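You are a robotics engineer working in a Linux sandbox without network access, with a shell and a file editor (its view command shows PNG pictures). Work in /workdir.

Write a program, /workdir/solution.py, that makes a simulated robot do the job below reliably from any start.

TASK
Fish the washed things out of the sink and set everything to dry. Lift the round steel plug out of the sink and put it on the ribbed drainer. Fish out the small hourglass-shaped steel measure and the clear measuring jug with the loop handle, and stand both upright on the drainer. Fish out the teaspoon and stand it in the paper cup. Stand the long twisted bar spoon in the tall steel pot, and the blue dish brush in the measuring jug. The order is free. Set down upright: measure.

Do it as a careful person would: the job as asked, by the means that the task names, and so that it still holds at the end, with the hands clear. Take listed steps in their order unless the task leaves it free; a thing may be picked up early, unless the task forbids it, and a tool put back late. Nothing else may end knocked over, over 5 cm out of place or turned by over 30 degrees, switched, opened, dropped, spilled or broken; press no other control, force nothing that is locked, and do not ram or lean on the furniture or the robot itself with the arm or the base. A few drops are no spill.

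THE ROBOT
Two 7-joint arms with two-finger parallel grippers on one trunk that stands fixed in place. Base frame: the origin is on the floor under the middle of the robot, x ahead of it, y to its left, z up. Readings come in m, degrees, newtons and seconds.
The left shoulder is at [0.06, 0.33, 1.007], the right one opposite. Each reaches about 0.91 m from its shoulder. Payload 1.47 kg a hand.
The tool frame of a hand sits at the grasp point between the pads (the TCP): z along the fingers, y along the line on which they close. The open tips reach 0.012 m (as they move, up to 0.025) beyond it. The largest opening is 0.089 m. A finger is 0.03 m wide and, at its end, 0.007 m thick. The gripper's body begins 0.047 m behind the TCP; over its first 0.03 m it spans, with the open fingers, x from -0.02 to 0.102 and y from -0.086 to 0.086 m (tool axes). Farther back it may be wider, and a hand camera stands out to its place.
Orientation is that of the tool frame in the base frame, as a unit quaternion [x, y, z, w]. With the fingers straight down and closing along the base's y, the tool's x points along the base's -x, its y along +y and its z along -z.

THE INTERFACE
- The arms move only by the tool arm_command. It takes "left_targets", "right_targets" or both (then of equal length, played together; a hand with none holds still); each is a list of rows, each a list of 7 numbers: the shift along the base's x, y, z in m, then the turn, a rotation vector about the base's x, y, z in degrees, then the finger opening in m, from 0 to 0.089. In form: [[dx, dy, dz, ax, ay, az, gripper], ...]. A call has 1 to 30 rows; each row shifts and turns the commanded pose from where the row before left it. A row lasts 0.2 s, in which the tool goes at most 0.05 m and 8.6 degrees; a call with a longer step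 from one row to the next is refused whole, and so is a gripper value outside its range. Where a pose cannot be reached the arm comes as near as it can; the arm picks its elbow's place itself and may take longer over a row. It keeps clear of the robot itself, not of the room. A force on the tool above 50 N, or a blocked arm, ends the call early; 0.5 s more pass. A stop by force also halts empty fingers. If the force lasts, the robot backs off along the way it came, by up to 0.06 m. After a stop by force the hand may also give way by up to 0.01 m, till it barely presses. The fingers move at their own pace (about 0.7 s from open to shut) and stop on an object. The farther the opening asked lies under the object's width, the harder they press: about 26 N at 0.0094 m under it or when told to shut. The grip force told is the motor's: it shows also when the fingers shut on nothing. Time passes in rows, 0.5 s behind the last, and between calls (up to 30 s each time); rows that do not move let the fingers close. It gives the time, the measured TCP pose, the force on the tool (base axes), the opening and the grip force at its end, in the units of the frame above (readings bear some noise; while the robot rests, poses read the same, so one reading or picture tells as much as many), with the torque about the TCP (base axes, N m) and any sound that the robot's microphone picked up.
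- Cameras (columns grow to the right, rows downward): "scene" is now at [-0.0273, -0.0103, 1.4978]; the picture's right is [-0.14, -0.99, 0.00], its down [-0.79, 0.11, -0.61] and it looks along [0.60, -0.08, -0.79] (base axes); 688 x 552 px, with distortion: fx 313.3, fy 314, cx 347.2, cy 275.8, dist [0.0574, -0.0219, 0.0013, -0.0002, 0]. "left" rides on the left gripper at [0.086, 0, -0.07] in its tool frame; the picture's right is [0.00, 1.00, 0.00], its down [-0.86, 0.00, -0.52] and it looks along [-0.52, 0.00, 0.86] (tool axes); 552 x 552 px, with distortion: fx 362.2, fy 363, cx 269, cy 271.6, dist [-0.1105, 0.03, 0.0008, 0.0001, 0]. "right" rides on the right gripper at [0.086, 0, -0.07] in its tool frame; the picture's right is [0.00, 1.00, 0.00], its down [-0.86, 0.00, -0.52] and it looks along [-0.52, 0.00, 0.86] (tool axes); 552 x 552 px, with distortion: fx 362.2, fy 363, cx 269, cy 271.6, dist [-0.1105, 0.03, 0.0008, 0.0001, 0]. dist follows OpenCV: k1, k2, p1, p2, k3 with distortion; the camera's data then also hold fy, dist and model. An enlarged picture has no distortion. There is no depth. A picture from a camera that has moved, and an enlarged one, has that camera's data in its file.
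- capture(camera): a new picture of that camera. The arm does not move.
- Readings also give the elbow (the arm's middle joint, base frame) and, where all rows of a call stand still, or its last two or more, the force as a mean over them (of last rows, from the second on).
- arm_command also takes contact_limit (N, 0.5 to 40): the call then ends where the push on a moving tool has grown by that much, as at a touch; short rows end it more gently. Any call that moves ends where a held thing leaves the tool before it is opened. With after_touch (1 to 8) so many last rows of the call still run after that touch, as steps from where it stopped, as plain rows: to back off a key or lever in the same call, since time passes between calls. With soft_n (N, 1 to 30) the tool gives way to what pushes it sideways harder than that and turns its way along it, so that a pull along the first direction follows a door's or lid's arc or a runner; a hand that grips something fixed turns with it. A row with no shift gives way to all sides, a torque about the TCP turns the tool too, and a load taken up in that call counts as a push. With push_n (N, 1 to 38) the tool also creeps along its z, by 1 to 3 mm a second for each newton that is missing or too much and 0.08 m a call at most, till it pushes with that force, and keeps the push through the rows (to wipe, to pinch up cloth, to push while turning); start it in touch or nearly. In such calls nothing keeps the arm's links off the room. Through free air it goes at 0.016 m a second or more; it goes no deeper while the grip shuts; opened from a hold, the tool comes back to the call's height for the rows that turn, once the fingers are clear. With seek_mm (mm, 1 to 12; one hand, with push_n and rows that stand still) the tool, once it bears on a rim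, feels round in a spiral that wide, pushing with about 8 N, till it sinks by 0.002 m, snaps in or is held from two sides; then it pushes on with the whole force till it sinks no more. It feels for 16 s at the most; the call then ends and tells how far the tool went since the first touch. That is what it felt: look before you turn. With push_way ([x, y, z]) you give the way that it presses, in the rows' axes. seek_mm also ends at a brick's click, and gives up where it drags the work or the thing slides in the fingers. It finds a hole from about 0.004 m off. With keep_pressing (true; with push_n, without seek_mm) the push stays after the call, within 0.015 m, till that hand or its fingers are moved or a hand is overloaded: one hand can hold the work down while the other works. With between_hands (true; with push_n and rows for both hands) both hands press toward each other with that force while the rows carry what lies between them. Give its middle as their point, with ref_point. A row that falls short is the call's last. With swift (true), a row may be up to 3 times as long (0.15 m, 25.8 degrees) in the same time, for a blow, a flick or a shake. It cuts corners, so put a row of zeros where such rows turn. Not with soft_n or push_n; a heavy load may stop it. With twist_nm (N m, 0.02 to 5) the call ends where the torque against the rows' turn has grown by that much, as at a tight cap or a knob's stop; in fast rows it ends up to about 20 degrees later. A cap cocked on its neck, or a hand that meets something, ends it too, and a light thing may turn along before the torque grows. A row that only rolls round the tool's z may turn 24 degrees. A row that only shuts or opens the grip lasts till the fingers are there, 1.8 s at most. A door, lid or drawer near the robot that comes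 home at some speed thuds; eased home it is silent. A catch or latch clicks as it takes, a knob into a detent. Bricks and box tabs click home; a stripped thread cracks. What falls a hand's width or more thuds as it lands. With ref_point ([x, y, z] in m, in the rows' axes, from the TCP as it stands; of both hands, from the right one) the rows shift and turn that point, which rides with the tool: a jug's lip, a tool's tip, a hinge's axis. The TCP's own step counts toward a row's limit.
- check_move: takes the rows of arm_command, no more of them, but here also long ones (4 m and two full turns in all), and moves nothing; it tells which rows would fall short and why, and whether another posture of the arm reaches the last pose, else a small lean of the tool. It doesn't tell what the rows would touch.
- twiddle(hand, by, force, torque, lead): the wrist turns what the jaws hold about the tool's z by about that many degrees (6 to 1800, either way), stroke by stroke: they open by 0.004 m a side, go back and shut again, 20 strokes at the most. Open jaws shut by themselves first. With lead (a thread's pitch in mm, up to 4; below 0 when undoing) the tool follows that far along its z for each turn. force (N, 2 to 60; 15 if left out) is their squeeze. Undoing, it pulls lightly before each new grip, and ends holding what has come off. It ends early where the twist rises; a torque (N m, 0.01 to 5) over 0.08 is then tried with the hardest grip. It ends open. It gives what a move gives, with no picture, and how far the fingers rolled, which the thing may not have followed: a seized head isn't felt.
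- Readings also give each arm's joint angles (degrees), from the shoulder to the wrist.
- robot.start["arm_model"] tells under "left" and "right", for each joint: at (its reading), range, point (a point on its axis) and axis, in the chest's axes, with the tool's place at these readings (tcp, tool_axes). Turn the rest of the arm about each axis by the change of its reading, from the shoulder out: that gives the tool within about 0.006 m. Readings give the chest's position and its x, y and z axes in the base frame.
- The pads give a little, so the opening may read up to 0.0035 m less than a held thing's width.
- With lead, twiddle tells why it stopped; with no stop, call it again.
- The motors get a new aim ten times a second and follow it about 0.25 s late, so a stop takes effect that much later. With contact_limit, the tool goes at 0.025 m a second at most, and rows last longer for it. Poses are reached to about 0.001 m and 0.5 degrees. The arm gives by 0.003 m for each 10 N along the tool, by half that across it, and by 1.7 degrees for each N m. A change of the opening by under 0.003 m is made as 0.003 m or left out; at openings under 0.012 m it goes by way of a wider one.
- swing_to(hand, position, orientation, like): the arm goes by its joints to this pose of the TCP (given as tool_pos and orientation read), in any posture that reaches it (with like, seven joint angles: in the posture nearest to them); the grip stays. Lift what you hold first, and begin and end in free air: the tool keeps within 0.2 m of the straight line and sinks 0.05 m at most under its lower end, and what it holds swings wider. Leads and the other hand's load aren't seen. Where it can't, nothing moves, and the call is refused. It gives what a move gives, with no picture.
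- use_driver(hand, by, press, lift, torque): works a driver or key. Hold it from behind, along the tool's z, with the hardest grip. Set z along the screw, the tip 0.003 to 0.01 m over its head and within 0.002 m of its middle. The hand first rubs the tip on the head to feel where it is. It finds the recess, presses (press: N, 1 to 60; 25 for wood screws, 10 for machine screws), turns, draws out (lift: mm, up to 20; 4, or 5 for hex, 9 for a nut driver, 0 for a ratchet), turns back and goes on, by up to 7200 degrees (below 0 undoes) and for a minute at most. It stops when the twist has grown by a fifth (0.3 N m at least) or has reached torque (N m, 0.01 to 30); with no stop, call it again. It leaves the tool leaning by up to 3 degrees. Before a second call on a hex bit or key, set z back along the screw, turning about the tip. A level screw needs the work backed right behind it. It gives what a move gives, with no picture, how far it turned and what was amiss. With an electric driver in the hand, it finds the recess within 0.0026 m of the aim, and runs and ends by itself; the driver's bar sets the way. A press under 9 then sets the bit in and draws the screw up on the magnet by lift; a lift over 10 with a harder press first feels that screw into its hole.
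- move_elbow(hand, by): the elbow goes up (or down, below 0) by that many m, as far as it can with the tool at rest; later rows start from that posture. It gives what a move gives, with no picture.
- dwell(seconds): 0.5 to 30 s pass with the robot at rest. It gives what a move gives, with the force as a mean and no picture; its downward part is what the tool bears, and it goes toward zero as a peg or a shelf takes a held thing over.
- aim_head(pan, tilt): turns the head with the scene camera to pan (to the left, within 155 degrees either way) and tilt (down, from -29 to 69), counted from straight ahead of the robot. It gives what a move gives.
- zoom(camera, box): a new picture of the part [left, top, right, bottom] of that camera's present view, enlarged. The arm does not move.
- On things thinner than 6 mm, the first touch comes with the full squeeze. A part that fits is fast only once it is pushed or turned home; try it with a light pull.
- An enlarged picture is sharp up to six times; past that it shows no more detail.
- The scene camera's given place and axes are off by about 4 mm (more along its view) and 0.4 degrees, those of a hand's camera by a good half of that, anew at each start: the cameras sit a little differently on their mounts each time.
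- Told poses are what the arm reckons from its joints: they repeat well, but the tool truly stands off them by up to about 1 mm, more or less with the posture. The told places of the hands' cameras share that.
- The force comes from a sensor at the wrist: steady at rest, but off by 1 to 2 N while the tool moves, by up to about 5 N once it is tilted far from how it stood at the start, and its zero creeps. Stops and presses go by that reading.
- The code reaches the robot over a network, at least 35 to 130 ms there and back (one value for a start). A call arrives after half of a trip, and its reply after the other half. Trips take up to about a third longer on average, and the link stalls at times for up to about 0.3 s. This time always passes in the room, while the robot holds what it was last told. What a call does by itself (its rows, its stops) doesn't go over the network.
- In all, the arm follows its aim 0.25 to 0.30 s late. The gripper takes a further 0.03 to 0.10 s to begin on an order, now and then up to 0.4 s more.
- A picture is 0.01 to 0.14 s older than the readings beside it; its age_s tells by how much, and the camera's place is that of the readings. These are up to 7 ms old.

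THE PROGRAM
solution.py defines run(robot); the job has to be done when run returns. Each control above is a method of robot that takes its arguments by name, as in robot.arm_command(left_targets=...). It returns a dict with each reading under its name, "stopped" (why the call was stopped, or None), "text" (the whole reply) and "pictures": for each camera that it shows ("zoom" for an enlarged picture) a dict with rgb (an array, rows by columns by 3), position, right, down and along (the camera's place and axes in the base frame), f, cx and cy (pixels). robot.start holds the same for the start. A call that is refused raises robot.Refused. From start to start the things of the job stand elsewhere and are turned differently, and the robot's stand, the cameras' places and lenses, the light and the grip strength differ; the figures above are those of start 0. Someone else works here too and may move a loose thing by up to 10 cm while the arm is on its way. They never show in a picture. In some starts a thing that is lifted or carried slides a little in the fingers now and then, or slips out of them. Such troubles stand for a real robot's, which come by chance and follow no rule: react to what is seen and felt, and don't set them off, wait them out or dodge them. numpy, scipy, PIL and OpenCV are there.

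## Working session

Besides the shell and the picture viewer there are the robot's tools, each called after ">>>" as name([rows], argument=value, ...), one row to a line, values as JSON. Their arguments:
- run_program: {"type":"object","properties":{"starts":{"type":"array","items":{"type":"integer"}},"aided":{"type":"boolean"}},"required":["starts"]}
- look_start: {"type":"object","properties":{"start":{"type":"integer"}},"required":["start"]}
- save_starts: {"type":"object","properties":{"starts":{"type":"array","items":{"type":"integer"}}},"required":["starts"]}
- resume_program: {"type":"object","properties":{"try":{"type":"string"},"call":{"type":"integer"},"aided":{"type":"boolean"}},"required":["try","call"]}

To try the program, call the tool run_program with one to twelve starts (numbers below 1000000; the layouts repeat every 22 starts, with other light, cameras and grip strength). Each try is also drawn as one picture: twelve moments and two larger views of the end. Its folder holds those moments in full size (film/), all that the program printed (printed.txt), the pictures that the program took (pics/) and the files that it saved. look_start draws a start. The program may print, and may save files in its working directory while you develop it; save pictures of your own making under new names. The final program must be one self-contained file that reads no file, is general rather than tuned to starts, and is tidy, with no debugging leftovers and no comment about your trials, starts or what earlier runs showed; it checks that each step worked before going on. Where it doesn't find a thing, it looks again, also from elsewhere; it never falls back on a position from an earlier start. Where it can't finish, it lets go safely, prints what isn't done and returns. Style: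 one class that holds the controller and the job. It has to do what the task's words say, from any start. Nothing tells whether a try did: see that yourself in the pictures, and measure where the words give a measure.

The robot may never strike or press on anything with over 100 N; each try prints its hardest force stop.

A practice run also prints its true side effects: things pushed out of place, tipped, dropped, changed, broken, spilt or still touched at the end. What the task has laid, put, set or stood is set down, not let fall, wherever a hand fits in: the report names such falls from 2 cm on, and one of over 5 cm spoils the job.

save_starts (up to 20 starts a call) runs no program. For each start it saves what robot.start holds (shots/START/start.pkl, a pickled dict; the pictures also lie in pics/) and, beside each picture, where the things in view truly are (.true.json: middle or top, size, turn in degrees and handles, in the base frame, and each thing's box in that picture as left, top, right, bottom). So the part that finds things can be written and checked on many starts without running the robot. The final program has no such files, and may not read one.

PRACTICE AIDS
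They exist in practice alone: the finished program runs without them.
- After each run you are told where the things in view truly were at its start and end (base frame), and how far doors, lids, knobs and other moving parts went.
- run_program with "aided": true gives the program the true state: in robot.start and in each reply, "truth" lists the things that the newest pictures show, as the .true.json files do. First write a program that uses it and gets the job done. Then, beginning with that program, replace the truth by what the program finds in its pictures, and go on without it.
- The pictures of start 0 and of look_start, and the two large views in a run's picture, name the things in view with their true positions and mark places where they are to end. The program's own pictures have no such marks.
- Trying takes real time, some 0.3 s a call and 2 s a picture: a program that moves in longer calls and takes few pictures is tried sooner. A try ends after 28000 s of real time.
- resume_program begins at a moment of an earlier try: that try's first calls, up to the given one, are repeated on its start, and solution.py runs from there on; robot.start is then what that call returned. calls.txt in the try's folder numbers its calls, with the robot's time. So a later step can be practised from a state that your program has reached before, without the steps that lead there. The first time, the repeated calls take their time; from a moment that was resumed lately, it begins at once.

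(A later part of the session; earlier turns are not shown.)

```bash
cd /workdir && cat src/a_head.py src/b_shapes.py src/c_helpers.py
```

```text
"""Fish the washed things out of the sink and set everything to dry.

The things are found by matching the edges of simple shape models in pictures from
several places. Grips, set-down places and arm paths are planned against a clearance
model of the robot, the sink and the things. Every step is checked by eye and by touch.
"""
from collections import Counter, namedtuple
from contextlib import contextmanager
from itertools import product
from types import SimpleNamespace

import cv2
import numpy as np
from scipy.spatial.transform import Rotation

HANDS = ('left', 'right')
CAMERAS = ('scene', *HANDS)
X, Y, Z = np.eye(3)
DOWN = np.diag([1.0, -1, -1])
OPEN = 0.089

# The sink unit, in its own frame: the origin lies under the middle of the drainer.
FLOOR, DRAINER, DECK = 0.617, 0.895, 0.906
BASIN_MIDDLE, BASIN_HALF = np.array([-0.025, -0.523]), np.array([0.229, 0.247])
DRAIN = np.array([0.0055, -0.523])
DRAINER_HALF = np.array([0.255, 0.23])
RIBS = np.linspace(-0.2206, 0.182, 10)
UNIT_MIDDLE, UNIT_HALF = np.array([0, -0.27]), np.array([0.305, 0.546])
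FRONT, BACK = -0.308, 0.295
TAP = [((0.265, 0, 0.9), (0.265, 0, 1.06), 0.025, 0.025), ((0.265, 0, 1.06), (0.265, 0, 1.095), 0.04, 0.04),
       ((0.265, 0, 1.02), (0.145, 0, 1.02), 0.022, 0.022), ((0.157, 0, 0.975), (0.157, 0, 1.02), 0.015, 0.015)]
TAPS = [(np.add(a, (0, y, 0)), np.add(b, (0, y, 0)), ra, rb) for y in (-0.433, -0.613) for a, b, ra, rb in TAP]

# Balls that cover the right arm with all joints at zero: link, place from the shoulder, radius.
ARM_BALLS = np.array([
    (0, 0, 0, -0.2, 0.065), (0, 0, 0, -0.1, 0.06), (0, 0, 0, 0, 0.06),
    (1, 0, 0.05, 0, 0.06), (1, 0, 0.04, 0.06, 0.06), (1, 0, 0.02, 0.12, 0.06),
    (2, 0, 0, 0.18, 0.058), (2, 0.026, 0.02, 0.24, 0.06), (2, 0.052, 0.03, 0.293, 0.058),
    (3, 0.052, -0.06, 0.293, 0.058), (3, -0.01, -0.02, 0.33, 0.058), (3, -0.025, 0, 0.38, 0.05),
    (3, -0.025, 0, 0.42, 0.048), (3, -0.025, 0, 0.46, 0.048),
    (4, -0.025, -0.008, 0.495, 0.046), (4, -0.025, -0.035, 0.535, 0.045), (4, -0.025, -0.048, 0.585, 0.043),
    (4, -0.025, -0.052, 0.636, 0.044),
    (5, -0.025, 0, 0.636, 0.046), (5, -0.025, 0.038, 0.636, 0.046), (5, -0.063, 0.015, 0.645, 0.048),
    (5, -0.101, 0, 0.625, 0.046), (5, -0.101, 0, 0.66, 0.043), (5, -0.101, 0, 0.695, 0.043)])
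# Balls that cover the gripper's body and its camera, in the tool frame: place, radius.
BODY_BALLS = np.array(
    [(0, 0, -0.165, 0.041), (0, 0.045, -0.165, 0.014), (0, -0.045, -0.165, 0.014),
     (0.093, 0, -0.082, 0.02), (0.068, 0, -0.1, 0.011), (0.048, 0, -0.114, 0.011)]
    + [(0, y * s, z, r) for s in (-1, 1) for y, z, r in
       ((0.011, -0.063, 0.023), (0.034, -0.061, 0.021), (0.024, -0.09, 0.031), (0.012, -0.125, 0.038))]
    + [(-0.043, y, z, 0.016) for y in (-0.01, 0.01) for z in (-0.089, -0.108)])
HEAD_BALLS = np.array([(-0.07, 0, 1.5, 0.11)] + [(-0.1, 0, z, 0.05) for z in np.arange(0.8, 1.45, 0.08)])
CAMERA_PLACE = np.array([0.086, 0, -0.07])
CAMERA_AXES = np.array([[0, 1, 0], [-0.8556, 0, -0.5176], [-0.5176, 0, 0.8556]]).T
PARKED = np.radians([-35, -30, 0, 85, 0, 110, 0])

# The things as cut cones (two ends, two radii). Each stands or lies on z = 0; x points to its bowl, head or handle.
SHAPES = {
    'plug': [((0, 0, 0), (0, 0, 0.011), 0.034, 0.034), ((0, 0, 0.011), (0, 0, 0.027), 0.009, 0.009)],
    'measure': [((0, 0, 0), (0, 0, 0.036), 0.0185, 0.009), ((0, 0, 0.036), (0, 0, 0.088), 0.009, 0.0213)],
    'jug': [((0, 0, 0), (0, 0, 0.145), 0.048, 0.057), ((0.093, 0, 0.035), (0.095, 0, 0.125), 0.011, 0.011),
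            ((0.06, 0, 0.135), (0.09, 0, 0.131), 0.009, 0.009), ((-0.052, 0, 0.115), (-0.06, 0, 0.138), 0.004, 0.01)],
    'cup': [((0, 0, 0), (0, 0, 0.112), 0.03, 0.044)],
    'pot': [((0, 0, 0), (0, 0, 0.13), 0.041, 0.041)],
    'teaspoon': [((-0.066, 0, 0.002), (0.025, 0, 0.011), 0.0045, 0.003),
                 ((0.037, 0, 0.008), (0.057, 0, 0.008), 0.012, 0.012)],
    'bar spoon': [((-0.128, 0, 0.0035), (0.11, 0, 0.0035), 0.003, 0.003),
                  ((0.118, 0, 0.0035), (0.135, 0, 0.0035), 0.011, 0.011),
                  ((-0.138, 0, 0.0035), (-0.132, 0, 0.0035), 0.008, 0.008)],
    'brush': [((-0.112, 0, 0.007), (-0.05, 0, 0.013), 0.01, 0.011), ((-0.05, 0, 0.013), (0.05, 0, 0.032), 0.011, 0.008),
              ((0.05, 0, 0.032), (0.085, 0, 0.031), 0.008, 0.009), ((0.1, 0, 0), (0.101, 0, 0.035), 0.025, 0.021)],
}
HOLLOWS = {'jug': [((0, 0, 0.004), (0, 0, 0.29), 0.045, 0.0635)],
           'cup': [((0, 0, 0.005), (0, 0, 0.224), 0.029, 0.054)],
           'pot': [((0, 0, 0.004), (0, 0, 0.26), 0.039, 0.039)]}
# How a thing may lie after a fall: turns about z, x and y in degrees, and the height of its origin.
FALLEN = {'jug': ((-22, 86.4, 0, 0.05), (202, 86.4, 0, 0.05)), 'measure': ((0, 88.2, 0, 0.0185),),
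          'plug': ((0, 139, 0, 0.027),), 'teaspoon': ((0, 180, -3, 0.014),),
          'brush': ((0, 100, -3, 0.0195), (0, 140, -6, 0.029), (0, 180, -8, 0.032), (0, 220, -6, 0.029),
                    (0, 260, -3, 0.0195))}
HOLDER = {'teaspoon': 'cup', 'bar spoon': 'pot', 'brush': 'jug'}
CONTENT = {holder: name for name, holder in HOLDER.items()}
ORDER = ('jug', 'measure', 'plug', 'teaspoon', 'brush', 'bar spoon')
# Where along its x a long thing may be gripped.
HANDLES = {'teaspoon': (-0.038, -0.03), 'bar spoon': (-0.045, -0.07), 'brush': (-0.07, -0.085)}
# How wide a thing is where it is gripped, and how wide the fingers open for it.
JAWS = {'jug': (0.004, 0.04), 'measure': (0.042, 0.075), 'plug': (0.018, 0.05), 'teaspoon': (0.008, 0.032),
        'bar spoon': (0.005, 0.032), 'brush': (0.022, 0.05),
        'fallen measure': (0.026, 0.06), 'fallen plug': (0.067, OPEN), 'fallen brush': (0.022, 0.05)}
# Where a finger tip bears on a lying thing to drag it: a point of the thing, and the height above that.
DRAGS = {'teaspoon': ((0.047, 0, 0.004), 0), 'bar spoon': ((0.124, 0, 0.004), 0), 'brush': ((-0.03, 0, 0.017), 0.008),
         'jug': ((0, 0, 0.08), 0.053), 'measure': ((0, 0, 0.036), 0.011)}
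ROUND, OPAQUE, SPOONS = ('plug', 'measure', 'cup', 'pot'), ('cup', 'pot'), ('teaspoon', 'bar spoon')

# Scores from which a thing counts as found in each round of a search, or as showing where it is expected.
FOUND, SHOWN = (0.62, 0.55, 0.48), 0.4
# How far (m) a thing may shift and turn in the fingers.
IN_FINGERS = np.array([0.008, 0.001, 0.011, 0, 0.016, 0])
# How far the hands' cameras lean off the vertical in each round of a search.
SURVEY_WAYS = (((0, 0.32), (0, -0.32)), ((-0.35, 0), (0.1, 0)), ((-0.25, 0.5), (-0.25, -0.5)))

Move = namedtuple('Move', 'cost name aim hand before grip shift', defaults=[None] * 4)


def turn(vector):
    """Rotation matrices for rotation vectors of any leading shape."""
    vector = np.asarray(vector, float)
    return Rotation.from_rotvec(vector.reshape(-1, 3)).as_matrix().reshape(vector.shape[:-1] + (3, 3))


def about(axis, degrees):
    return turn(np.radians(degrees)[..., None] * axis)


def heading(way):
    """The turn about the vertical that points x along a way, as seen from above."""
    return turn(np.arctan2(way[1], way[0]) * Z)


def frame(axes=np.eye(3), place=np.zeros(3)):
    """Poses as 4 x 4 matrices."""
    axes, place = np.asarray(axes, float), np.asarray(place, float)
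    out = np.zeros(np.broadcast_shapes(axes.shape[:-2], place.shape[:-1]) + (4, 4))
    out[..., :3, :3], out[..., :3, 3], out[..., 3, 3] = axes, place, 1
    return out


def nudge(rows):
    """Poses for rows of a shift and a rotation vector."""
    return frame(turn(rows[..., 3:]), rows[..., :3])


def shifted(poses, shift):
    return frame(poses[..., :3, :3], poses[..., :3, 3] + shift)


def carry(poses, points):
    """Points (m, 3) as placed by each of the poses: (..., m, 3)."""
    return points @ np.swapaxes(poses[..., :3, :3], -1, -2) + poses[..., None, :3, 3]


def gap(start, end):
    """Shifts and rotation vectors that lead from poses to poses."""
    swing = end[..., :3, :3] @ np.swapaxes(start[..., :3, :3], -1, -2)
    spin = Rotation.from_quat(quaternions(swing.reshape(-1, 3, 3))).as_rotvec()
    return end[..., :3, 3] - start[..., :3, 3], spin.reshape(swing.shape[:-1])


def quaternions(m):
    """Unnormalised quaternions of rotation matrices, cheaper than scipy's checked conversion."""
    trace = np.trace(m, axis1=1, axis2=2)
    k = np.empty((len(m), 4, 4))
    k[:, :3, :3] = m + m.transpose(0, 2, 1) + (1 - trace)[:, None, None] * np.eye(3)
    k[:, 3, :3] = k[:, :3, 3] = m[:, [2, 0, 1], [1, 2, 0]] - m[:, [1, 2, 0], [2, 0, 1]]
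    k[:, 3, 3] = 1 + trace
    return k[np.arange(len(m)), np.argmax(np.diagonal(k, axis1=1, axis2=2), 1)]


def norm(v):
    return np.sqrt(np.einsum('...i,...i', v, v))


def unit(v):
    return v / np.maximum(norm(v), 1e-9)[..., None]


def grid(*ranges):
    """All combinations of the values, as one flat array per range."""
    return [g.ravel() for g in np.meshgrid(*ranges, indexing='ij')]


def cheapest(cost, count=None):
    """Indices of the least finite costs, least first."""
    order = np.argsort(cost)[:count]
    return order[np.isfinite(cost[order])]


def corner(a, b):
    """Signed distance to the region where both signed distances are negative."""
    return np.hypot(np.maximum(a, 0), np.maximum(b, 0)) + np.minimum(np.maximum(a, b), 0)


def outside_box(xy, half, rounding):
    return corner(np.abs(xy[..., 0]) - half[0] + rounding, np.abs(xy[..., 1]) - half[1] + rounding) - rounding


def cone_distance(points, cones):
    """Signed distance from points to solid cut cones, each given by its two ends and their radii."""
    best = np.full(points.shape[:-1], np.inf)
    for a, b, ra, rb in cones:
        axis = np.subtract(b, a)
        length, offset = norm(axis), points - a
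        along = offset @ (axis / length)
        radial = np.sqrt(np.maximum(np.einsum('...i,...i', offset, offset) - along ** 2, 0))
        radius = ra + (rb - ra) * np.clip(along / length, 0, 1)
        best = np.minimum(best, corner(radial - radius, np.abs(along - length / 2) - length / 2))
    return best


def ring(axis, count):
    """Unit vectors all round an axis."""
    u = unit(np.cross(axis, X if abs(axis[0]) < 0.7 else Z))
    angle = np.linspace(0, 2 * np.pi, count, endpoint=False)[:, None]
    return np.cos(angle) * u + np.sin(angle) * np.cross(axis, u)


def cone_balls(cones):
    """Balls (place, radius) that cover cones: a chain for a thin one, hoops for a wide one."""
    balls = []
    for a, b, ra, rb in cones:
        axis = np.subtract(b, a)
        for t in np.linspace(0, 1, 2 + int(norm(axis) / 0.03)):
            middle, radius = a + t * axis, ra + t * (rb - ra)
            if max(ra, rb) < 0.016:
                balls.append((*middle, radius))
            else:
                balls += [(*p, 0.003) for p in middle + (radius - 0.003) * ring(unit(axis), 6 + int(radius / 0.012))]
    return np.array(balls)


def finger_reach(opening):
    """How far the finger tips stand beyond the TCP."""
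    return np.sqrt(0.0547 ** 2 - (opening / 2 - 0.0085) ** 2) - 0.0292


def finger_balls(opening):
    tip, half = finger_reach(opening), opening / 2
    pads = [(x, half + r, tip - back, r) for x in (-0.01, 0.01) for back, r in ((0.005, 0.005), (0.018, 0.008))]
    links = [(0, half + 0.011, tip - 0.042, 0.015), (0, 0.043 + 0.72 * half, -0.045 - 0.5 * half, 0.013)]
    return np.array([(x, y * s, z, r) for x, y, z, r in pads + links for s in (-1, 1)])


def ball_gaps(a, ra, b, rb):
    """Least gap between two sets of balls, for each entry of the leading axis."""
    square = (a * a).sum(-1)[..., :, None] + (b * b).sum(-1)[..., None, :] - 2 * a @ np.swapaxes(b, -1, -2)
    return (np.sqrt(np.maximum(square, 0)) - ra[:, None] - rb).min((-1, -2))
```

```bash
cd /workdir && cat src/d_vision.py
```

```text
def strand(points, radii, count, thick=1.0, glitter=False):
    """Samples along a line: place, direction, offset, flare, thickness, and whether glitter is due instead of an edge.

    With radii the line is the axis of a body, round or flattened, and the samples lie on both sides of its outline.
    """
    table = np.column_stack([np.array(points, float), np.broadcast_to(radii, len(points))])
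    run = np.concatenate([[0], np.cumsum(norm(np.diff(table[:, :3], axis=0)))])
    knots = np.column_stack([np.interp(np.linspace(0, run[-1], 2 * count + 1), run, column) for column in table.T])
    middle, step = knots[1::2], np.diff(knots[::2], axis=0)
    sides = [np.column_stack([middle[:, :3], unit(step[:, :3]), side * middle[:, 3], step[:, 3] / norm(step[:, :3]),
                              np.tile((thick, glitter), (count, 1))]) for side in ((1, -1) if np.any(radii) else (1,))]
    return np.vstack(sides)


def hoop(middle, radius, count, straight=(0, 0), spout=0.0, glitter=False):
    """Samples round a level ellipse, which may have a spout, or straight sides that make it a rounded box."""
    angle = np.radians(np.arange(1, 362, 2))[:, None]
    way = np.hstack([np.cos(angle), np.sin(angle)])
    points = way * (radius + spout * np.exp(-((angle - np.pi) / 0.3) ** 2)) + np.sign(way) * straight
    return strand(np.hstack([points, 0 * angle]) + middle, 0, count, glitter=glitter)


def upright(heights, radii, count):
    return strand([(0, 0, z) for z in heights], radii, count)


def knob(middle, radius):
    return np.vstack([strand([middle - 1e-4 * way, middle + 1e-4 * way], radius, 1) for way in (*ring(Z, 12)[:6], Z)])


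def model(*parts):
    """All samples of a thing, and a table that gives the means over its parts."""
    sizes = [len(part) for part in parts]
    return np.vstack(parts), np.repeat(np.diag(1 / np.array(sizes)), sizes, 0)


BALLS = {name: cone_balls(cones) for name, cones in SHAPES.items()}
RESTS = {name: [frame(Rotation.from_euler('zxy', turns, degrees=True).as_matrix(), height * Z)
                for *turns, height in ((0, 0, 0, 0), *FALLEN.get(name, ()))] for name in SHAPES}
PROPPED = {name: [frame(axes, (BALLS[name][:, 3] - BALLS[name][:, :3] @ axes[2]).max() * Z)
                  for axes in about(Y, np.outer((6, 12, 19, 27, 36), (-1, 1)).ravel())] for name in HOLDER}
# What each thing shows in a picture, part by part.
HANDLE_PARTS = {
    'teaspoon': (np.r_[strand([(-0.066, 0, 0.0025), (-0.03, 0, 0.005)], (0.0045, 0.004), 4, 0.4),
                       hoop((-0.065, 0, 0.0025), 0.0045, 6)[2:4]],
                 strand([(-0.03, 0, 0.005), (0.005, 0, 0.012), (0.022, 0, 0.013)], (0.004, 0.002, 0.0015), 6, 0.6)),
    'bar spoon': (hoop((-0.136, 0, 0.005), (0.0085, 0.0075), 10),
                  *np.split(strand([(-0.125, 0, 0.0035), (0.105, 0, 0.0035)], 0, 30, glitter=True), 3)),
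    'brush': (hoop((-0.1175, 0, 0.008), 0.01, 12)[3:9],
              strand([(-0.11, 0, 0.008), (-0.06, 0, 0.012), (-0.015, 0, 0.02)], (0.011, 0.0115, 0.01), 8, 0.6),
              strand([(-0.015, 0, 0.02), (0.03, 0, 0.033), (0.075, 0, 0.035)], (0.01, 0.006, 0.0085), 8, 0.7)),
}
MODELS = {
    'sink': model(np.vstack([strand([(x, -0.195, 0.892), (x, 0.205, 0.892)], 0, 6) for x in RIBS + 0.004]),
                  hoop((-0.001, -0.0005, 0.895), 0.0295, 60, (0.2275, 0.203)),
                  hoop((-0.028, -0.52, 0.8995), 0.052, 60, (0.188, 0.205)),
                  np.r_[hoop((-0.023, -0.521, 0.6195), 0.038, 60, (0.186, 0.204)), hoop((*DRAIN, 0.616), 0.046, 20)]),
    'plug': model(np.r_[hoop((0, 0, 0.005), 0.0335, 24), hoop((0, 0, 0.0085), 0.027, 18)], knob((0, 0, 0.0195), 0.0095)),
    'measure': model(np.r_[hoop((0, 0, 0.0885), 0.0212, 24), hoop((0, 0, 0.001), 0.019, 10),
                           upright((0, 0.036, 0.0885), (0.019, 0.009, 0.0212), 7)]),
    'jug': model(hoop((0, 0, 0.146), 0.0595, 36, spout=0.0115),
                 np.r_[hoop((0, 0, 0.002), 0.0495, 20), upright((0, 0.146), (0.0495, 0.0595), 6)],
                 strand([(0.06, 0, 0.135), (0.091, 0, 0.131), (0.096, 0, 0.12), (0.0935, 0, 0.04)], 0.0105, 12, 0.42)),
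    'cup': model(np.r_[hoop((0, 0, 0.113), 0.045, 32), upright((0, 0.105), (0.03, 0.0425), 6), hoop((0, 0, 0.002), 0.03, 8)]),
    'pot': model(np.r_[hoop((0, 0, 0.1305), 0.041, 32), upright((0, 0.13), 0.0405, 6), hoop((0, 0, 0), 0.04, 8)]),
    'teaspoon': model(*np.split(hoop((0.047, 0, 0.0105), (0.0225, 0.014), 18), 3), *HANDLE_PARTS['teaspoon']),
    'bar spoon': model(hoop((0.124, 0, 0.0075), (0.019, 0.0125), 18), *HANDLE_PARTS['bar spoon']),
    'brush': model(hoop((0.0965, 0, 0.034), 0.0195, 14), *HANDLE_PARTS['brush']),
    'fallen plug': model(*np.split(hoop((0, 0, 0.002), 0.0338, 30), 3), hoop((0, 0, 0.0095), 0.0045, 8)),
    'fallen measure': model(hoop((0, 0, 0.0885), 0.0212, 20)[:10], hoop((0, 0, 0.0005), 0.0185, 20)[:10],
                            upright((0, 0.036), (0.0185, 0.009), 4), upright((0.036, 0.0885), (0.009, 0.0212), 6)),
    'fallen brush': model(hoop((0.1, 0, 0.008), 0.013, 8, glitter=True), *HANDLE_PARTS['brush']),
    **{name + ' handle': model(*parts) for name, parts in HANDLE_PARTS.items()},
}
SPAN = {name: norm(edges[:, :3]).max() for name, (edges, _) in MODELS.items()}
# The support that a thing in plain sight usually gets.
USUAL = {'sink': 0.4, 'plug': 0.42, 'measure': 0.55, 'jug': 0.33, 'cup': 0.5, 'pot': 0.5, 'teaspoon': 0.5,
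         'bar spoon': 0.42, 'brush': 0.47, 'fallen plug': 0.45, 'fallen measure': 0.4, 'fallen brush': 0.47,
         'teaspoon handle': 0.5, 'bar spoon handle': 0.32, 'brush handle': 0.47}


def looks(name, pose):
    """The model of what a thing at a pose shows from above."""
    return 'fallen ' + name if pose[2, 2] < 0.5 and 'fallen ' + name in MODELS else name


def blur(picture, sigma):
    return cv2.GaussianBlur(picture, (0, 0), sigma)


def edge_field(rgb, seen):
    """Edges of a picture as doubled-angle vectors, and its glitter, both hardly depending on the contrast."""
    picture = cv2.resize(rgb, seen.shape[1::-1], interpolation=cv2.INTER_AREA).astype(np.float32)
    picture = blur(255 * (picture / 255) ** 0.6, 0.5)
    gx, gy = cv2.Scharr(picture, -1, 1, 0) / 32, cv2.Scharr(picture, -1, 0, 1) / 32
    tensor = np.dstack([(gx * gx - gy * gy).mean(2), (2 * gx * gy).mean(2), (gx * gx + gy * gy).mean(2)])
    grain, tensor = np.median(blur(tensor[..., 2], 0.6)), tensor * seen ** 2
    fine, coarse = blur(tensor, 0.6), blur(tensor, 1.1)
    level = blur(tensor, 2.5)[..., 2:] + 7 * grain + 0.2
    glitter = coarse[..., 2:] - norm(coarse[..., :2])[..., None]
    return np.dstack([2 * fine[..., :2] / (level + fine[..., 2:]), 4 * glitter / (level + coarse[..., 2:])]) * seen


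def spread_field(view, distance, play):
    """A view's edge field, spread by a play (m) at a distance, with a layer for what is in sight; and its scale."""
    pixel = max(distance, 0.05) / view.f
    shrink = 2 ** int(np.clip(np.log2(0.001 / pixel) + 0.5, 0, 2))
    spread = round(2 * np.log2(max(play / pixel / shrink, 0.7)))
    if shrink not in view.fields:
        seen = cv2.resize(view.seen, None, fx=1 / shrink, fy=1 / shrink, interpolation=cv2.INTER_AREA)[..., None]
        view.fields[shrink] = edge_field(view.rgb, seen), seen
    if (shrink, spread) not in view.fields:
        (edges, seen), sigma = view.fields[shrink], 2 ** (spread / 2)
        edges = (blur(edges, sigma) - 0.8 * blur(edges, 2 * sigma + 4)) * np.hypot(1, sigma / 2)
        view.fields[shrink, spread] = np.dstack([edges, seen]).astype(np.float32)
    return view.fields[shrink, spread], shrink


def project(view, points):
    local = (points - view.pose[:3, 3]) @ view.pose[:3, :3]
    return local[..., :2] / np.maximum(local[..., 2:], 0.01) * view.f + view.centre


def covered(view, points, otherwise):
    """A mask of the hull of points in a view; all of one value if they reach behind the camera."""
    if ((points - view.pose[:3, 3]) @ view.pose[:3, 2]).min() < 0.03:
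        return np.full_like(view.seen, otherwise)
    return cv2.fillConvexPoly(0 * view.seen, cv2.convexHull(np.round(project(view, points)).astype(np.int32)), 1)


def masked(view, mask):
    return SimpleNamespace(**{**vars(view), 'seen': view.seen * mask, 'fields': {}})


def past_wall(view, name, pose, margin):
    """A mask of what a view shows beside a holder or through its opening, with a margin round its wall."""
    base, top, narrow, wide = SHAPES[name][0]
    rings = [carry(pose, end + radius * ring(Z, 24)) for end, radius in
             ((base - margin * Z, narrow + margin), (top, wide + margin), (top, wide - margin))]
    return 1 - covered(view, np.vstack(rings[:2]), 0) * (1 - covered(view, rings[2], 1))


def outline(samples, poses):
    """Place and direction of each sample of a model at poses in a camera's frame, and how squarely it faces it."""
    local, samples = poses[:, :3].transpose(1, 0, 2).astype(np.float32), samples.T.astype(np.float32)
    place, way = local[..., :3] @ samples[:3] + local[..., 3:], local[..., :3] @ samples[3:6]
    offset, flare, thick = samples[6:9]
    sight = place / np.sqrt((place * place).sum(0))
    facing = (way * sight).sum(0)
    square = np.sqrt(np.maximum(1 - facing * facing, 1e-4))
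    if not offset.any():
        return place, way, square
    towards = np.clip(flare * facing / square, -1, 1)
    sideways = np.sqrt(1 - towards * towards)
    outwards = (np.cross(way, sight, axis=0) * np.sign(offset) * sideways + (sight - way * facing) * towards) / square
    flattened = np.sqrt(thick ** 2 + (1 - thick ** 2) * (outwards * local[..., 1:2]).sum(0) ** 2)
    return place + outwards * np.abs(offset) * flattened, way + outwards * flare, square * sideways


def support(view, samples, poses, play):
    """How well a view shows each sample of a model at each pose, and how well it could."""
    place, way, weight = outline(samples, np.linalg.inv(view.pose) @ poses)
    field, shrink = spread_field(view, norm(place[:, len(poses) // 2].mean(1)), play)
    spot = place[:2] / np.maximum(place[2], 0.001)
    du, dv = way[:2] - spot * way[2]
    columns, rows = (spot * np.float32(view.f) + np.float32(view.centre + 0.5)[:, None, None]) / shrink - 0.5
    found = cv2.remap(field, columns, rows, cv2.INTER_LINEAR)
    along = (found[..., 0] * (dv * dv - du * du) - found[..., 1] * 2 * du * dv) / (du * du + dv * dv + 1e-9)
    return np.where(samples[:, 9], found[..., 2], along) * weight, found[..., 3] * weight


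def agreement(parts):
    """One figure for the support of all parts, which a missing part pulls down."""
    return np.exp(np.log(np.logaddexp(30 * parts, 1) / 30).mean(-1))


def likeness(views, name, poses, play):
    """How well the views show a thing at each pose: about 1 where it is, and a third or less elsewhere."""
    (samples, parts), flat, scores = MODELS[name], poses.reshape(-1, 4, 4), []
    for batch in np.array_split(flat, 1 + len(flat) // 3000):
        found, seen = np.sum([support(view, samples, batch, play) for view in views], 0) @ parts
        scores.append(agreement((found + 0.04) / (seen + 0.4)))
    return np.concatenate(scores).reshape(poses.shape[:-2]) / USUAL[name]


def in_sight(views, name, pose):
    """Whether the views would show a fair part of a thing at a pose."""
    return sum(support(view, MODELS[name][0], pose[None], 0.003)[1].mean() for view in views) > 0.3


def scan(views, name, attitudes, middle, half, step):
    """The likeliest poses for a thing in one of the attitudes, anywhere on a level field round a pose."""
    xs, ys = (np.arange(-h, h, step) for h in half)
    kinds = (1, 0, 0, 0, 0, 1, 0), (0.707, 0.707, 0, 0, 0, 1, 0), (1, 0, 0, 0, 0, 1, 1)
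    probes = np.array([(x, 0, 0, *kind) for kind in kinds for x in xs])
    (samples, parts), pad, layers, scores = MODELS[name], int((SPAN[name] + 0.07) / step), {}, []

    def layer(height):
        if height not in layers:
            found, seen = np.sum([support(view, probes, middle @ frame(place=ys[:, None] * Y + height * Z), step)
                                  for view in views], 0)
            layers[height] = [np.pad(channel, pad) for channel in np.split(found / (seen + 0.5), 3, 1)]
        return layers[height]

    outlines, directions, _ = outline(samples, shifted(attitudes, -10 * Z))
    for places, ways in zip(outlines.transpose(1, 2, 0) + 10 * Z, unit(directions.transpose(1, 2, 0))):
        a, b, level = ways[:, 0], ways[:, 1], np.abs(ways[:, 2]) < 0.6
        blends = np.where(samples[:, 9:], Z, np.column_stack([a * a - b * b, 2 * a * b, 0 * a]))
        maps = np.zeros((parts.shape[1], len(ys), len(xs)), np.float32)
        for (x, y, z), blend, share in zip(places[level], blends[level], parts[level] / (parts[level].sum(0) + 1e-9)):
            column, row = pad + round(x / step), pad + round(y / step)
            for channel, factor in zip(layer(round(z / 0.008) * 0.008), np.float32(blend * share.max())):
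                if factor:
                    maps[share.argmax()] += factor * channel[row:row + len(ys), column:column + len(xs)]
        scores.append(agreement(np.moveaxis(maps, 0, -1)))
    best, choice = np.max(scores, 0), np.argmax(scores, 0)
    row, column = np.nonzero(best == cv2.dilate(best, np.ones((5, 5))))
    top = cheapest(-best[row, column], 150)
    row, column = row[top], column[top]
    return middle @ frame(place=np.column_stack([xs[column], ys[row], 0 * row])) @ attitudes[choice[row, column]]


def climb(score, rows, spread, rounds, random):
    """Moves rows of parameters uphill on a score, by random trials that draw in from the given spread."""
    count = 8 * rows.shape[1]
    for step in range(rounds):
        trials = random.normal(0, spread * 0.25 ** (step / rounds), (len(rows), count // 2, rows.shape[1]))
        trials = rows[:, None] + np.concatenate([trials, -trials], 1)
        order = np.argsort(-score(trials), axis=1)[:, :count // 6]
        rows = np.take_along_axis(trials, order[..., None], 1).mean(1)
    return rows


def levers(name):
    """What turns a row of six lengths into a shift and a rotation vector that move a thing about that far."""
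    return np.array([1, 1, 1, *[1 / SPAN[name]] * 3])


def fit(views, name, poses, freedom, random, pivot=None, count=24):
    """The likeliest of the poses and their scores, each bettered within the freedom about a pivot or its own place."""
    poses = poses[cheapest(-likeness(views, name, poses, 0.003), count)]
    pivots = frame(place=poses[:, :3, 3]) if pivot is None else np.tile(pivot, (len(poses), 1, 1))
    held, basis = np.linalg.inv(pivots) @ poses, np.diag(levers(name))[np.flatnonzero(freedom)]

    def placed(trials):
        return pivots[:, None] @ nudge(trials @ basis) @ held[:, None]

    rows = np.zeros((len(poses), len(basis)))
    for play in (0.003, 0.0012):
        rows = climb(lambda trials: likeness(views, name, placed(trials), play), rows, 0.9 * play, 1 + len(basis), random)
    poses = placed(rows[:, None])[:, 0]
    return poses, likeness(views, name, poses, 0.0012)


def displacement(name, poses, pose):
    """How far the parts of a thing at the poses lie from where they do at one pose."""
    ends = np.array([end for cone in SHAPES[name] for end in cone[:2]], float)
    return norm(carry(poses, ends) - carry(pose, ends)).max(-1)


def level_freedom(name, pose):
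    """How a thing can be told to shift and turn on a level: a round one that stands has no heading."""
    return np.array([1, 1, 0, 0, 0, name not in ROUND or abs(pose[2, 2]) < 0.95])


def follow(views, name, believed, spread, random, pivot=None):
    """Fits a thing round where it is believed to be, and leaves that place only for a clearly better one."""
    hinge = frame(place=believed[:3, 3]) if pivot is None else pivot
    starts = hinge @ nudge(random.normal(0, spread, (2000, 6)) * levers(name)) @ np.linalg.inv(hinge) @ believed
    fits = [fit(views, looks(name, believed), some, spread, random, hinge, 12) for some in (believed[None], starts)]
    poses, scores = map(np.concatenate, zip(*fits))
    away, turned = displacement(name, poses, believed), norm(gap(believed, poses)[1])
    best = np.argmax(scores * (0.7 + 0.3 * np.exp(-(away / 0.005) ** 2)) * np.exp(-(away / 0.045) ** 2 - turned ** 2))
    return poses[best], scores[best]


def overlap(name, pose, other, theirs):
    """Whether two things at these poses would reach into each other."""
    relative = np.linalg.inv(theirs) @ pose
    return min(cone_distance(carry(relative, BALLS[name][:, :3]), SHAPES[other]).min(),
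               cone_distance(carry(np.linalg.inv(relative), BALLS[other][:, :3]), SHAPES[name]).min()) < -0.003
```

```bash
cd /workdir && cat src/e_motion.py src/f_look.py
```

```text
class SinkJob:
    """The controller of the robot and the job that it does. A step that goes wrong raises RuntimeError."""

    def __init__(self, robot):
        self.robot = robot
        self.state = robot.start
        self.random = np.random.default_rng(1)
        self.arms = {hand: self.arm_model(hand) for hand in HANDS}
        self.opening = {hand: OPEN for hand in HANDS}
        self.load = {hand: None for hand in HANDS}
        self.way_back = {hand: None for hand in HANDS}
        self.mounts = {camera: frame() for camera in CAMERAS}
        self.head = self.sink = self.move = None
        self.looked_over, self.stalls = False, 0
        self.things, self.unsure, self.trusted, self.dropped = {}, set(SHAPES), set(), set()
        self.misses = {name: [] for name in SHAPES}
        self.tries, self.laid_aside = Counter(), Counter()

    # ---------------------------------------------------------------- readings

    def call(self, control, **arguments):
        try:
            reply = getattr(self.robot, control)(**arguments)
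        except self.robot.Refused as refusal:
            raise RuntimeError(f'{control} was refused: {refusal}') from refusal
        self.state = {**self.state, **reply}
        return reply

    def joints(self, hand):
        return np.radians(self.state[hand + '_joint angles'])

    def tool(self, hand):
        return frame(Rotation.from_quat(self.state[hand + '_orientation']).as_matrix(), self.state[hand + '_tool_pos'])

    def width(self, hand):
        return self.state[hand + '_grip_width']

    def short_of(self, hand, goal):
        return norm((goal - self.tool(hand))[:3, 3])

    def held(self):
        return next((load[0] for load in self.load.values() if load), None)

    # -------------------------------------------------------------- kinematics

    def arm_model(self, hand):
        """Joint axes, tool pose and covering balls of an arm with all joints at zero."""
        told = self.state['arm_model'][hand]
        chest = frame(np.transpose(self.state['chest axes']), self.state['chest position'])
        arm = {'point': carry(chest, np.array(told['point'])), 'axis': unit(np.array(told['axis']) @ chest[:3, :3].T)}
        links = self.link_poses(arm, -np.radians([told['at']]))[0]
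        axes = Rotation.from_matrix(np.transpose(told['tool_axes'])).as_matrix()
        arm = {'point': carry(links, arm['point'])[range(7), range(7)],
               'axis': np.einsum('jab,jb->ja', links[:, :3, :3], arm['axis']),
               'tool': links[6] @ chest @ frame(axes, told['tcp']), 'range': np.radians(told['range']).T}
        arm['side'] = np.sign(arm['axis'][0, 2])
        arm['balls'] = arm['point'][0] + ARM_BALLS[:, 1:4] * (1, arm['side'], 1)
        return arm

    @staticmethod
    def link_poses(arm, q):
        cross = np.cross(np.eye(3), arm['axis'][:, None])
        axes = np.eye(3) + np.sin(q)[..., None, None] * cross + (1 - np.cos(q))[..., None, None] * (cross @ cross)
        links = frame(axes, arm['point'] - np.einsum('njab,jb->nja', axes, arm['point']))
        for j in range(1, 7):
            links[:, j] = links[:, j - 1] @ links[:, j]
        return links

    def tool_at(self, hand, q):
        return self.link_poses(self.arms[hand], np.atleast_2d(q))[:, 6] @ self.arms[hand]['tool']

    def solve(self, hand, goals, q, rounds, ease=np.ones(7)):
        """Damped least-squares steps from postures q towards tool poses; gives postures and whether they do."""
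        arm, scale = self.arms[hand], np.array([1, 1, 1, 0.3, 0.3, 0.3])
        low, high = arm['range']
        for step in range(rounds + 1):
            links = self.link_poses(arm, q)
            tools = links[:, 6] @ arm['tool']
            miss = np.concatenate(gap(tools, goals), 1) * scale
            if step == rounds:
                break
            axes = np.einsum('njab,jb->nja', links[:, :, :3, :3], arm['axis'])
            points = np.einsum('njab,jb->nja', links[:, :, :3, :3], arm['point']) + links[:, :, :3, 3]
            rates = np.concatenate([np.cross(axes, tools[:, None, :3, 3] - points), axes], 2) * scale * ease[:, None]
            normal = rates.transpose(0, 2, 1) @ rates + (2e-5 + 0.05 * norm(miss) ** 2)[:, None, None] * np.eye(6)
            change = (rates @ np.linalg.solve(normal, miss[..., None]))[..., 0] * ease
            q = q + change * np.minimum(1, 0.6 / np.maximum(np.abs(change).max(1, keepdims=True), 1e-9))
            q[:, 1::2] = np.clip(q[:, 1::2], low[1::2], high[1::2])
            q[:, ::2] = (q[:, ::2] + np.pi) % (2 * np.pi) - np.pi
        within = np.all((q > low + 0.2) & (q < high - 0.2), 1) & (q[:, 3] > 0.4)
        return q, within & (norm(miss) < 0.001)

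    def wrists(self, hand, tools):
        """About where the wrist stands from the shoulder at these tool poses."""
        return tools[:, :3, 3] - 0.247 * tools[:, :3, 2] - self.arms[hand]['point'][0]

    def postures(self, hand, goals):
        """Postures that reach the tool poses, elbow up or to a side, with the index of the pose for each."""
        arm, wrist = self.arms[hand], self.wrists(hand, goals)
        index, elbow = grid(np.flatnonzero(norm(wrist) < 0.72), (0, -0.7, 0.7))
        bearing = arm['side'] * np.arctan2(wrist[index, 1], wrist[index, 0])
        q = np.tile(np.radians([0, 15, 0, 85, 0, 60, 0.0]), (len(index), 1))
        q[:, 0], q[:, 2] = bearing - elbow, elbow
        if not len(index):
            return q, index
        q, good = self.solve(hand, goals[index], q, 16, np.array([1, 1, 0.3, 1, 1, 1, 1]))
        good &= np.abs(q[:, 0]) < 1.9
        return q[good], index[good]

    @staticmethod
    def strain(q):
        """How awkward postures are: twisted, stretched or near the ends of the joints."""
        beyond = np.maximum(np.abs(np.degrees(q) - (0, 0, 0, 92, 0, 70, 0)) - (70, 70, 45, 48, 80, 60, 125), 0)
        return ((beyond / (40, 30, 60, 20, 60, 40, 30)) ** 2).sum(1) + 0.1 * q[:, 2] ** 2 + 0.05 * q[:, 4] ** 2

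    # --------------------------------------------------------------- clearance

    def room_distance(self, points):
        """Distance from points to the sink unit, the wall, the taps and whatever stands beside the unit."""
        if self.sink is None:
            return np.minimum(corner(0.16 - points[..., 0], points[..., 2] - 1.06), 0.72 - points[..., 0])
        p = (points - self.sink[:3, 3]) @ self.sink[:3, :3]
        x, y, z = p[..., 0], p[..., 1], p[..., 2]
        slope = 0.02 * np.clip(z - FLOOR, 0, DECK - FLOOR)
        in_basin = np.maximum(slope - outside_box(p[..., :2] - BASIN_MIDDLE, BASIN_HALF, 0.05), 0)
        on_drainer = np.maximum(0.006 - outside_box(p[..., :2], DRAINER_HALF, 0.02), 0)
        deck = corner(np.where(x < FRONT, FRONT - x, in_basin + on_drainer - 1e-3), z - DECK)
        deck = np.where((in_basin + on_drainer > 0) | (x < FRONT), deck, z - DECK)
        ground = np.where(x < FRONT, np.inf, z - np.where(in_basin > 0, FLOOR, DRAINER))
        beside = corner(np.maximum(0.62 - np.abs(y + 0.25), FRONT + 0.1 - x), z - 1.2)
        counter = corner(np.maximum(y + 0.81, FRONT - 0.1 - x), z - 0.94)
        return np.minimum.reduce([deck, ground, beside, counter, BACK - x, cone_distance(p, TAPS)])

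    def robot_balls(self, hand, q, opening=None, load=None):
        """Balls of the arm, the gripper's body, the fingers and a load, in this order."""
        arm = self.arms[hand]
        links = self.link_poses(arm, np.atleast_2d(q))
        own = links[:, ARM_BALLS[:, 0].astype(int)]
        places = np.einsum('nmab,mb->nma', own[..., :3, :3], arm['balls']) + own[..., :3, 3]
        tools = links[:, 6] @ arm['tool']
        riding = np.vstack([BODY_BALLS, finger_balls(self.opening[hand] if opening is None else opening)])
        places, radii = [places, carry(tools, riding[:, :3])], [ARM_BALLS[:, 4], riding[:, 3]]
        if load:
            places.append(carry(tools @ load[1], BALLS[load[0]][:, :3]))
            radii.append(BALLS[load[0]][:, 3])
        return np.concatenate(places, 1), np.concatenate(radii)

    def clearance(self, hand, q, opening=None, load=None, near=None, alone=False):
        """The least gap to anything in each posture; a load also has to stay over the sink unit.

        With near (a thing's name, or True) the working end, which is the load or else the
        fingers, may touch that thing and the ground. With alone, the other arm is left out.
        """
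        places, radii = self.robot_balls(hand, q, opening, load)
        body, fingers = len(ARM_BALLS), len(ARM_BALLS) + len(BODY_BALLS)
        free_end = len(radii) - len(BALLS[load[0]]) if load else fingers
        raised = places.copy()
        if near:
            raised[:, fingers:, 2] += 0.03
        if self.sink is not None and not self.things:
            raised[..., 2] -= 0.16
        least = (self.room_distance(raised[:, 6:]) - radii[6:]).min(1)
        if load:
            weight = carry(np.linalg.inv(self.sink), places[:, free_end:].mean(1))
            least = np.minimum(least, -0.01 - outside_box(weight[:, :2] - UNIT_MIDDLE, UNIT_HALF, 0))
        for name, pose in self.things.items():
            if name not in (load and load[0], self.held()):
                reach = slice(4, free_end if name == near else None)
                local = (places[:, reach] - pose[:3, 3]) @ pose[:3, :3]
                distance = cone_distance(local, SHAPES[name])
                if name in HOLLOWS:
                    distance = np.maximum(distance, -cone_distance(local, HOLLOWS[name]))
                least = np.minimum(least, (distance - radii[reach]).min(1))
        selves = [ball_gaps(places[:, body:], radii[body:], places[:, :16], radii[:16]) + 0.01,
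                  ball_gaps(places[:, 18:body], radii[18:body], places[:, :8], radii[:8]),
                  ball_gaps(places[:, 6:], radii[6:], HEAD_BALLS[:, :3], HEAD_BALLS[:, 3])]
        other = self.other(hand)
        other_places, other_radii = self.robot_balls(other, PARKED if alone else self.joints(other),
                                                     load=self.load[other])
        selves.append(ball_gaps(places[:, 6:], radii[6:], other_places, other_radii) - 0.02)
        return np.minimum.reduce([least] + selves)

    @staticmethod
    def other(hand):
        return HANDS[1 - HANDS.index(hand)]

    def along_line(self, hand, q, goals, **how):
        """Follows straight tool paths from postures q; gives the end postures and the least gap on each."""
        start = self.tool_at(hand, q)
        shift, spin = gap(start, goals)
        steps = 1 + int(max(norm(shift).max() / 0.025, norm(spin).max() / 0.12))
        least = np.full(len(q), np.inf)
        for t in np.arange(1, steps + 1) / steps:
            before = q
            q, good = self.solve(hand, frame(turn(spin * t) @ start[:, :3, :3], start[:, :3, 3] + shift * t), q, 3)
            good &= np.abs(q - before).max(1) < 0.35
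            least = np.minimum(least, np.where(good, self.clearance(hand, q, **how), -1))
        return q, least

    # ------------------------------------------------------------------ motion

    def route(self, hand, start, goal, margin):
        """Postures that lead from start to goal with the margin kept: two random trees, then short cuts."""
        load = self.load[hand]
        ends = np.array([start, goal])
        at_ends = self.clearance(hand, ends, load=load) - 0.002
        lever = np.array([0.7, 0.7, 0.5, 0.6, 0.3, 0.35, 0.2])

        def free_part(a, b):
            q = a + (b - a) * np.linspace(0, 1, 2 + int(np.abs(b - a) @ lever / 0.025))[1:, None]
            need = np.minimum(margin, (at_ends + 0.08 * norm((q[:, None] - ends) * lever)).min(1))
            return q[np.cumprod(self.clearance(hand, q, load=load) >= need).astype(bool)], len(q)

        def free(a, b):
            part, whole = free_part(a, b)
            return len(part) == whole

        def grow(tree, target):
            parent = np.argmin(norm((np.array([node for node, _ in tree]) - target) * lever))
            part, whole = free_part(tree[parent][0], target)
            if len(part) == whole or len(part) > 2:
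                tree.append((part[-1 if len(part) == whole else -2], parent))
            return len(part) == whole

        def branch(tree):
            nodes, index = [], len(tree) - 1
            while index is not None:
                nodes.append(tree[index][0])
                index = tree[index][1]
            return nodes

        if free(start, goal):
            return [goal]
        trees = [(start, None)], [(goal, None)]
        low, high = self.arms[hand]['range']
        for count in range(400):
            target = start + (goal - start) * self.random.random() + self.random.normal(0, 0.25 + count / 600, 7)
            target[[1, 3]] -= 0.2 * self.random.random(2)
            target = np.clip(target, np.maximum(low + 0.25, (-2, -2, -2, 0.4, -3, -3, -3)), high - 0.25)
            grow(trees[count % 2], target)
            if grow(trees[1 - count % 2], trees[count % 2][-1][0]):
                break
        else:
            return None
        path = branch(trees[0])[::-1] + branch(trees[1])[1:]
        for _ in range(3):
            path = [q for a, b in zip(path, path[1:]) for q in np.linspace(a, b, 4, endpoint=False)] + [goal]
            kept = [0]
            while kept[-1] < len(path) - 1:
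                kept.append(next((j for j in range(len(path) - 1, kept[-1] + 1, -1) if free(path[kept[-1]], path[j])),
                                 kept[-1] + 1))
            path = [path[j] for j in kept]
        return path[1:]

    def swing(self, hand, goal):
        """Takes the arm through free air to a posture."""
        path = next(filter(None, (self.route(hand, self.joints(hand), goal, margin)
                                  for margin in (0.045, 0.028, 0.015))), None)
        if path is None:
            raise RuntimeError(f'no free way for the {hand} arm')
        while path:
            if self.swing_leg(hand, path[0]):
                path.pop(0)

    def swing_leg(self, hand, goal):
        """Swings as far towards a posture as the tool's way stays nearly straight; tells if it is there."""
        start = self.joints(hand)
        for parts in (1, 2, 3, 5, 8):
            q = np.linspace(start, start + (goal - start) / parts, 12)
            tools = self.tool_at(hand, q)
            way = tools[:, :3, 3]
            winding = norm(way - np.linspace(way[0], way[-1], 12)).max() > 0.08
            sinking = way[:, 2].min() < min(way[0, 2], way[-1, 2]) - 0.025
            whirling = self.load[hand] and np.abs(q[-1] - start).max() > 1.35
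            if parts < 8 and (winding or sinking or whirling):
                continue
            try:
                reply = self.robot.swing_to(hand=hand, position=way[-1].tolist(), like=np.degrees(q[-1]).tolist(),
                                            orientation=Rotation.from_matrix(tools[-1, :3, :3]).as_quat().tolist())
            except self.robot.Refused:
                continue
            self.state = {**self.state, **reply}
            if reply['stopped']:
                raise RuntimeError(f"the {hand} arm stopped: {reply['stopped']}")
            return parts == 1
        raise RuntimeError(f'the {hand} arm will not swing there')

    def glide(self, hand, goal, step=0.025, touch=None):
        """Moves the tool straight to a pose; with touch (newtons) it stops at a contact and tells so."""
        shift, spin = gap(self.tool(hand), goal)
        count = 1 + int(max(norm(shift) / step, norm(spin) / 0.08))
        row = [*map(float, shift / count), *map(float, np.degrees(spin) / count), self.opening[hand]]
        for first in range(0, count, 30):
            rows = {hand + '_targets': [row] * min(30, count - first)}
            reply = self.call('arm_command', **rows, **({'contact_limit': touch} if touch else {}))
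            if reply['stopped']:
                if touch and 'as much as was asked' in reply['stopped']:
                    return True
                raise RuntimeError(f"the {hand} arm stopped: {reply['stopped']}")
        if self.short_of(hand, goal) > 0.008:
            raise RuntimeError(f'the {hand} arm fell short')
        return False

    def set_fingers(self, hand, opening):
        self.opening[hand] = float(opening)
        self.call('arm_command', **{hand + '_targets': [[0, 0, 0, 0, 0, 0, self.opening[hand]]] * 2})

    def park(self, hand):
        if norm(self.tool(hand)[:3, 3] - self.tool_at(hand, PARKED)[0, :3, 3]) > 0.02:
            self.swing(hand, PARKED)

    # ----------------------------------------------------------------- looking

    def blocked(self, eye, points, balls):
        """Whether the balls hide each of the points from an eye."""
        places, radii = balls
        rays = points - eye
        along = np.clip((rays @ (places - eye).T) / (rays * rays).sum(1)[:, None], 0, 1)
        return (norm(eye + along[..., None] * rays[:, None] - places) < radii).any(1)

    def vantage(self, target, distance, way, hands=HANDS):
        """Takes a free hand to where its camera sees the target from about that distance and way."""
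        lean, bearing, roll, share = grid((0, 14, 28), range(0, 360, 60), range(0, 360, 45), (1, 0.8))
        keep = (lean > 0) | (bearing == 0)
        lean, bearing, roll, share = lean[keep], bearing[keep], roll[keep], share[keep]
        base = Rotation.align_vectors([-unit(np.array(way, float))], [Z])[0].as_matrix()
        sight = base @ about(Z, bearing) @ about(Y, lean) @ about(Z, roll - bearing)
        eyes = target - (distance * share)[:, None] * sight[:, :, 2]
        axes = sight @ about(X, np.array(-7.0)) @ CAMERA_AXES.T
        goals = frame(axes, eyes - axes @ CAMERA_PLACE)
        rays = eyes[:, None] + (target - eyes)[:, None] * np.linspace(0, 0.85, 12)[:, None]
        price = (lean / 20) ** 2 + 4 * (1 - share) + 150 * np.maximum(0.03 - self.room_distance(rays)[:, :9].min(1), 0)
        for name, pose in self.things.items():
            if norm((pose[:3, 3] - target)[:2]) > 0.03:
                price += 3 * (cone_distance((rays - pose[:3, 3]) @ pose[:3, :3], SHAPES[name]).min(1) < 0.02)
        options = []
        for hand in hands:
            q, index = self.postures(hand, goals)
            if self.load[hand] or not len(q):
                continue
            other = self.other(hand)
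            room = self.clearance(hand, q, OPEN, alone=not self.load[other])
            cost = price[index] + self.strain(q) + 0.25 * norm(q - self.joints(hand)) + 40 * np.maximum(0.06 - room, 0)
            if self.load[other]:
                places, radii = self.robot_balls(other, self.joints(other))
                count = len(ARM_BALLS) + len(BODY_BALLS)
                cost += 5 * self.blocked(target, eyes[index], (places[0, :count], radii[:count] + 0.01))
            options += [(cost[i], hand, q[i]) for i in np.argsort(cost + 100 * (room < 0.03))[:3] if room[i] >= 0.03]
        for _, hand, q in sorted(options, key=lambda option: option[0]):
            try:
                if not self.load[self.other(hand)]:
                    self.park(self.other(hand))
                if self.opening[hand] < OPEN:
                    self.set_fingers(hand, OPEN)
                self.swing(hand, q)
                return hand
            except RuntimeError as setback:
                print('looking from elsewhere:', setback)
        return None
```

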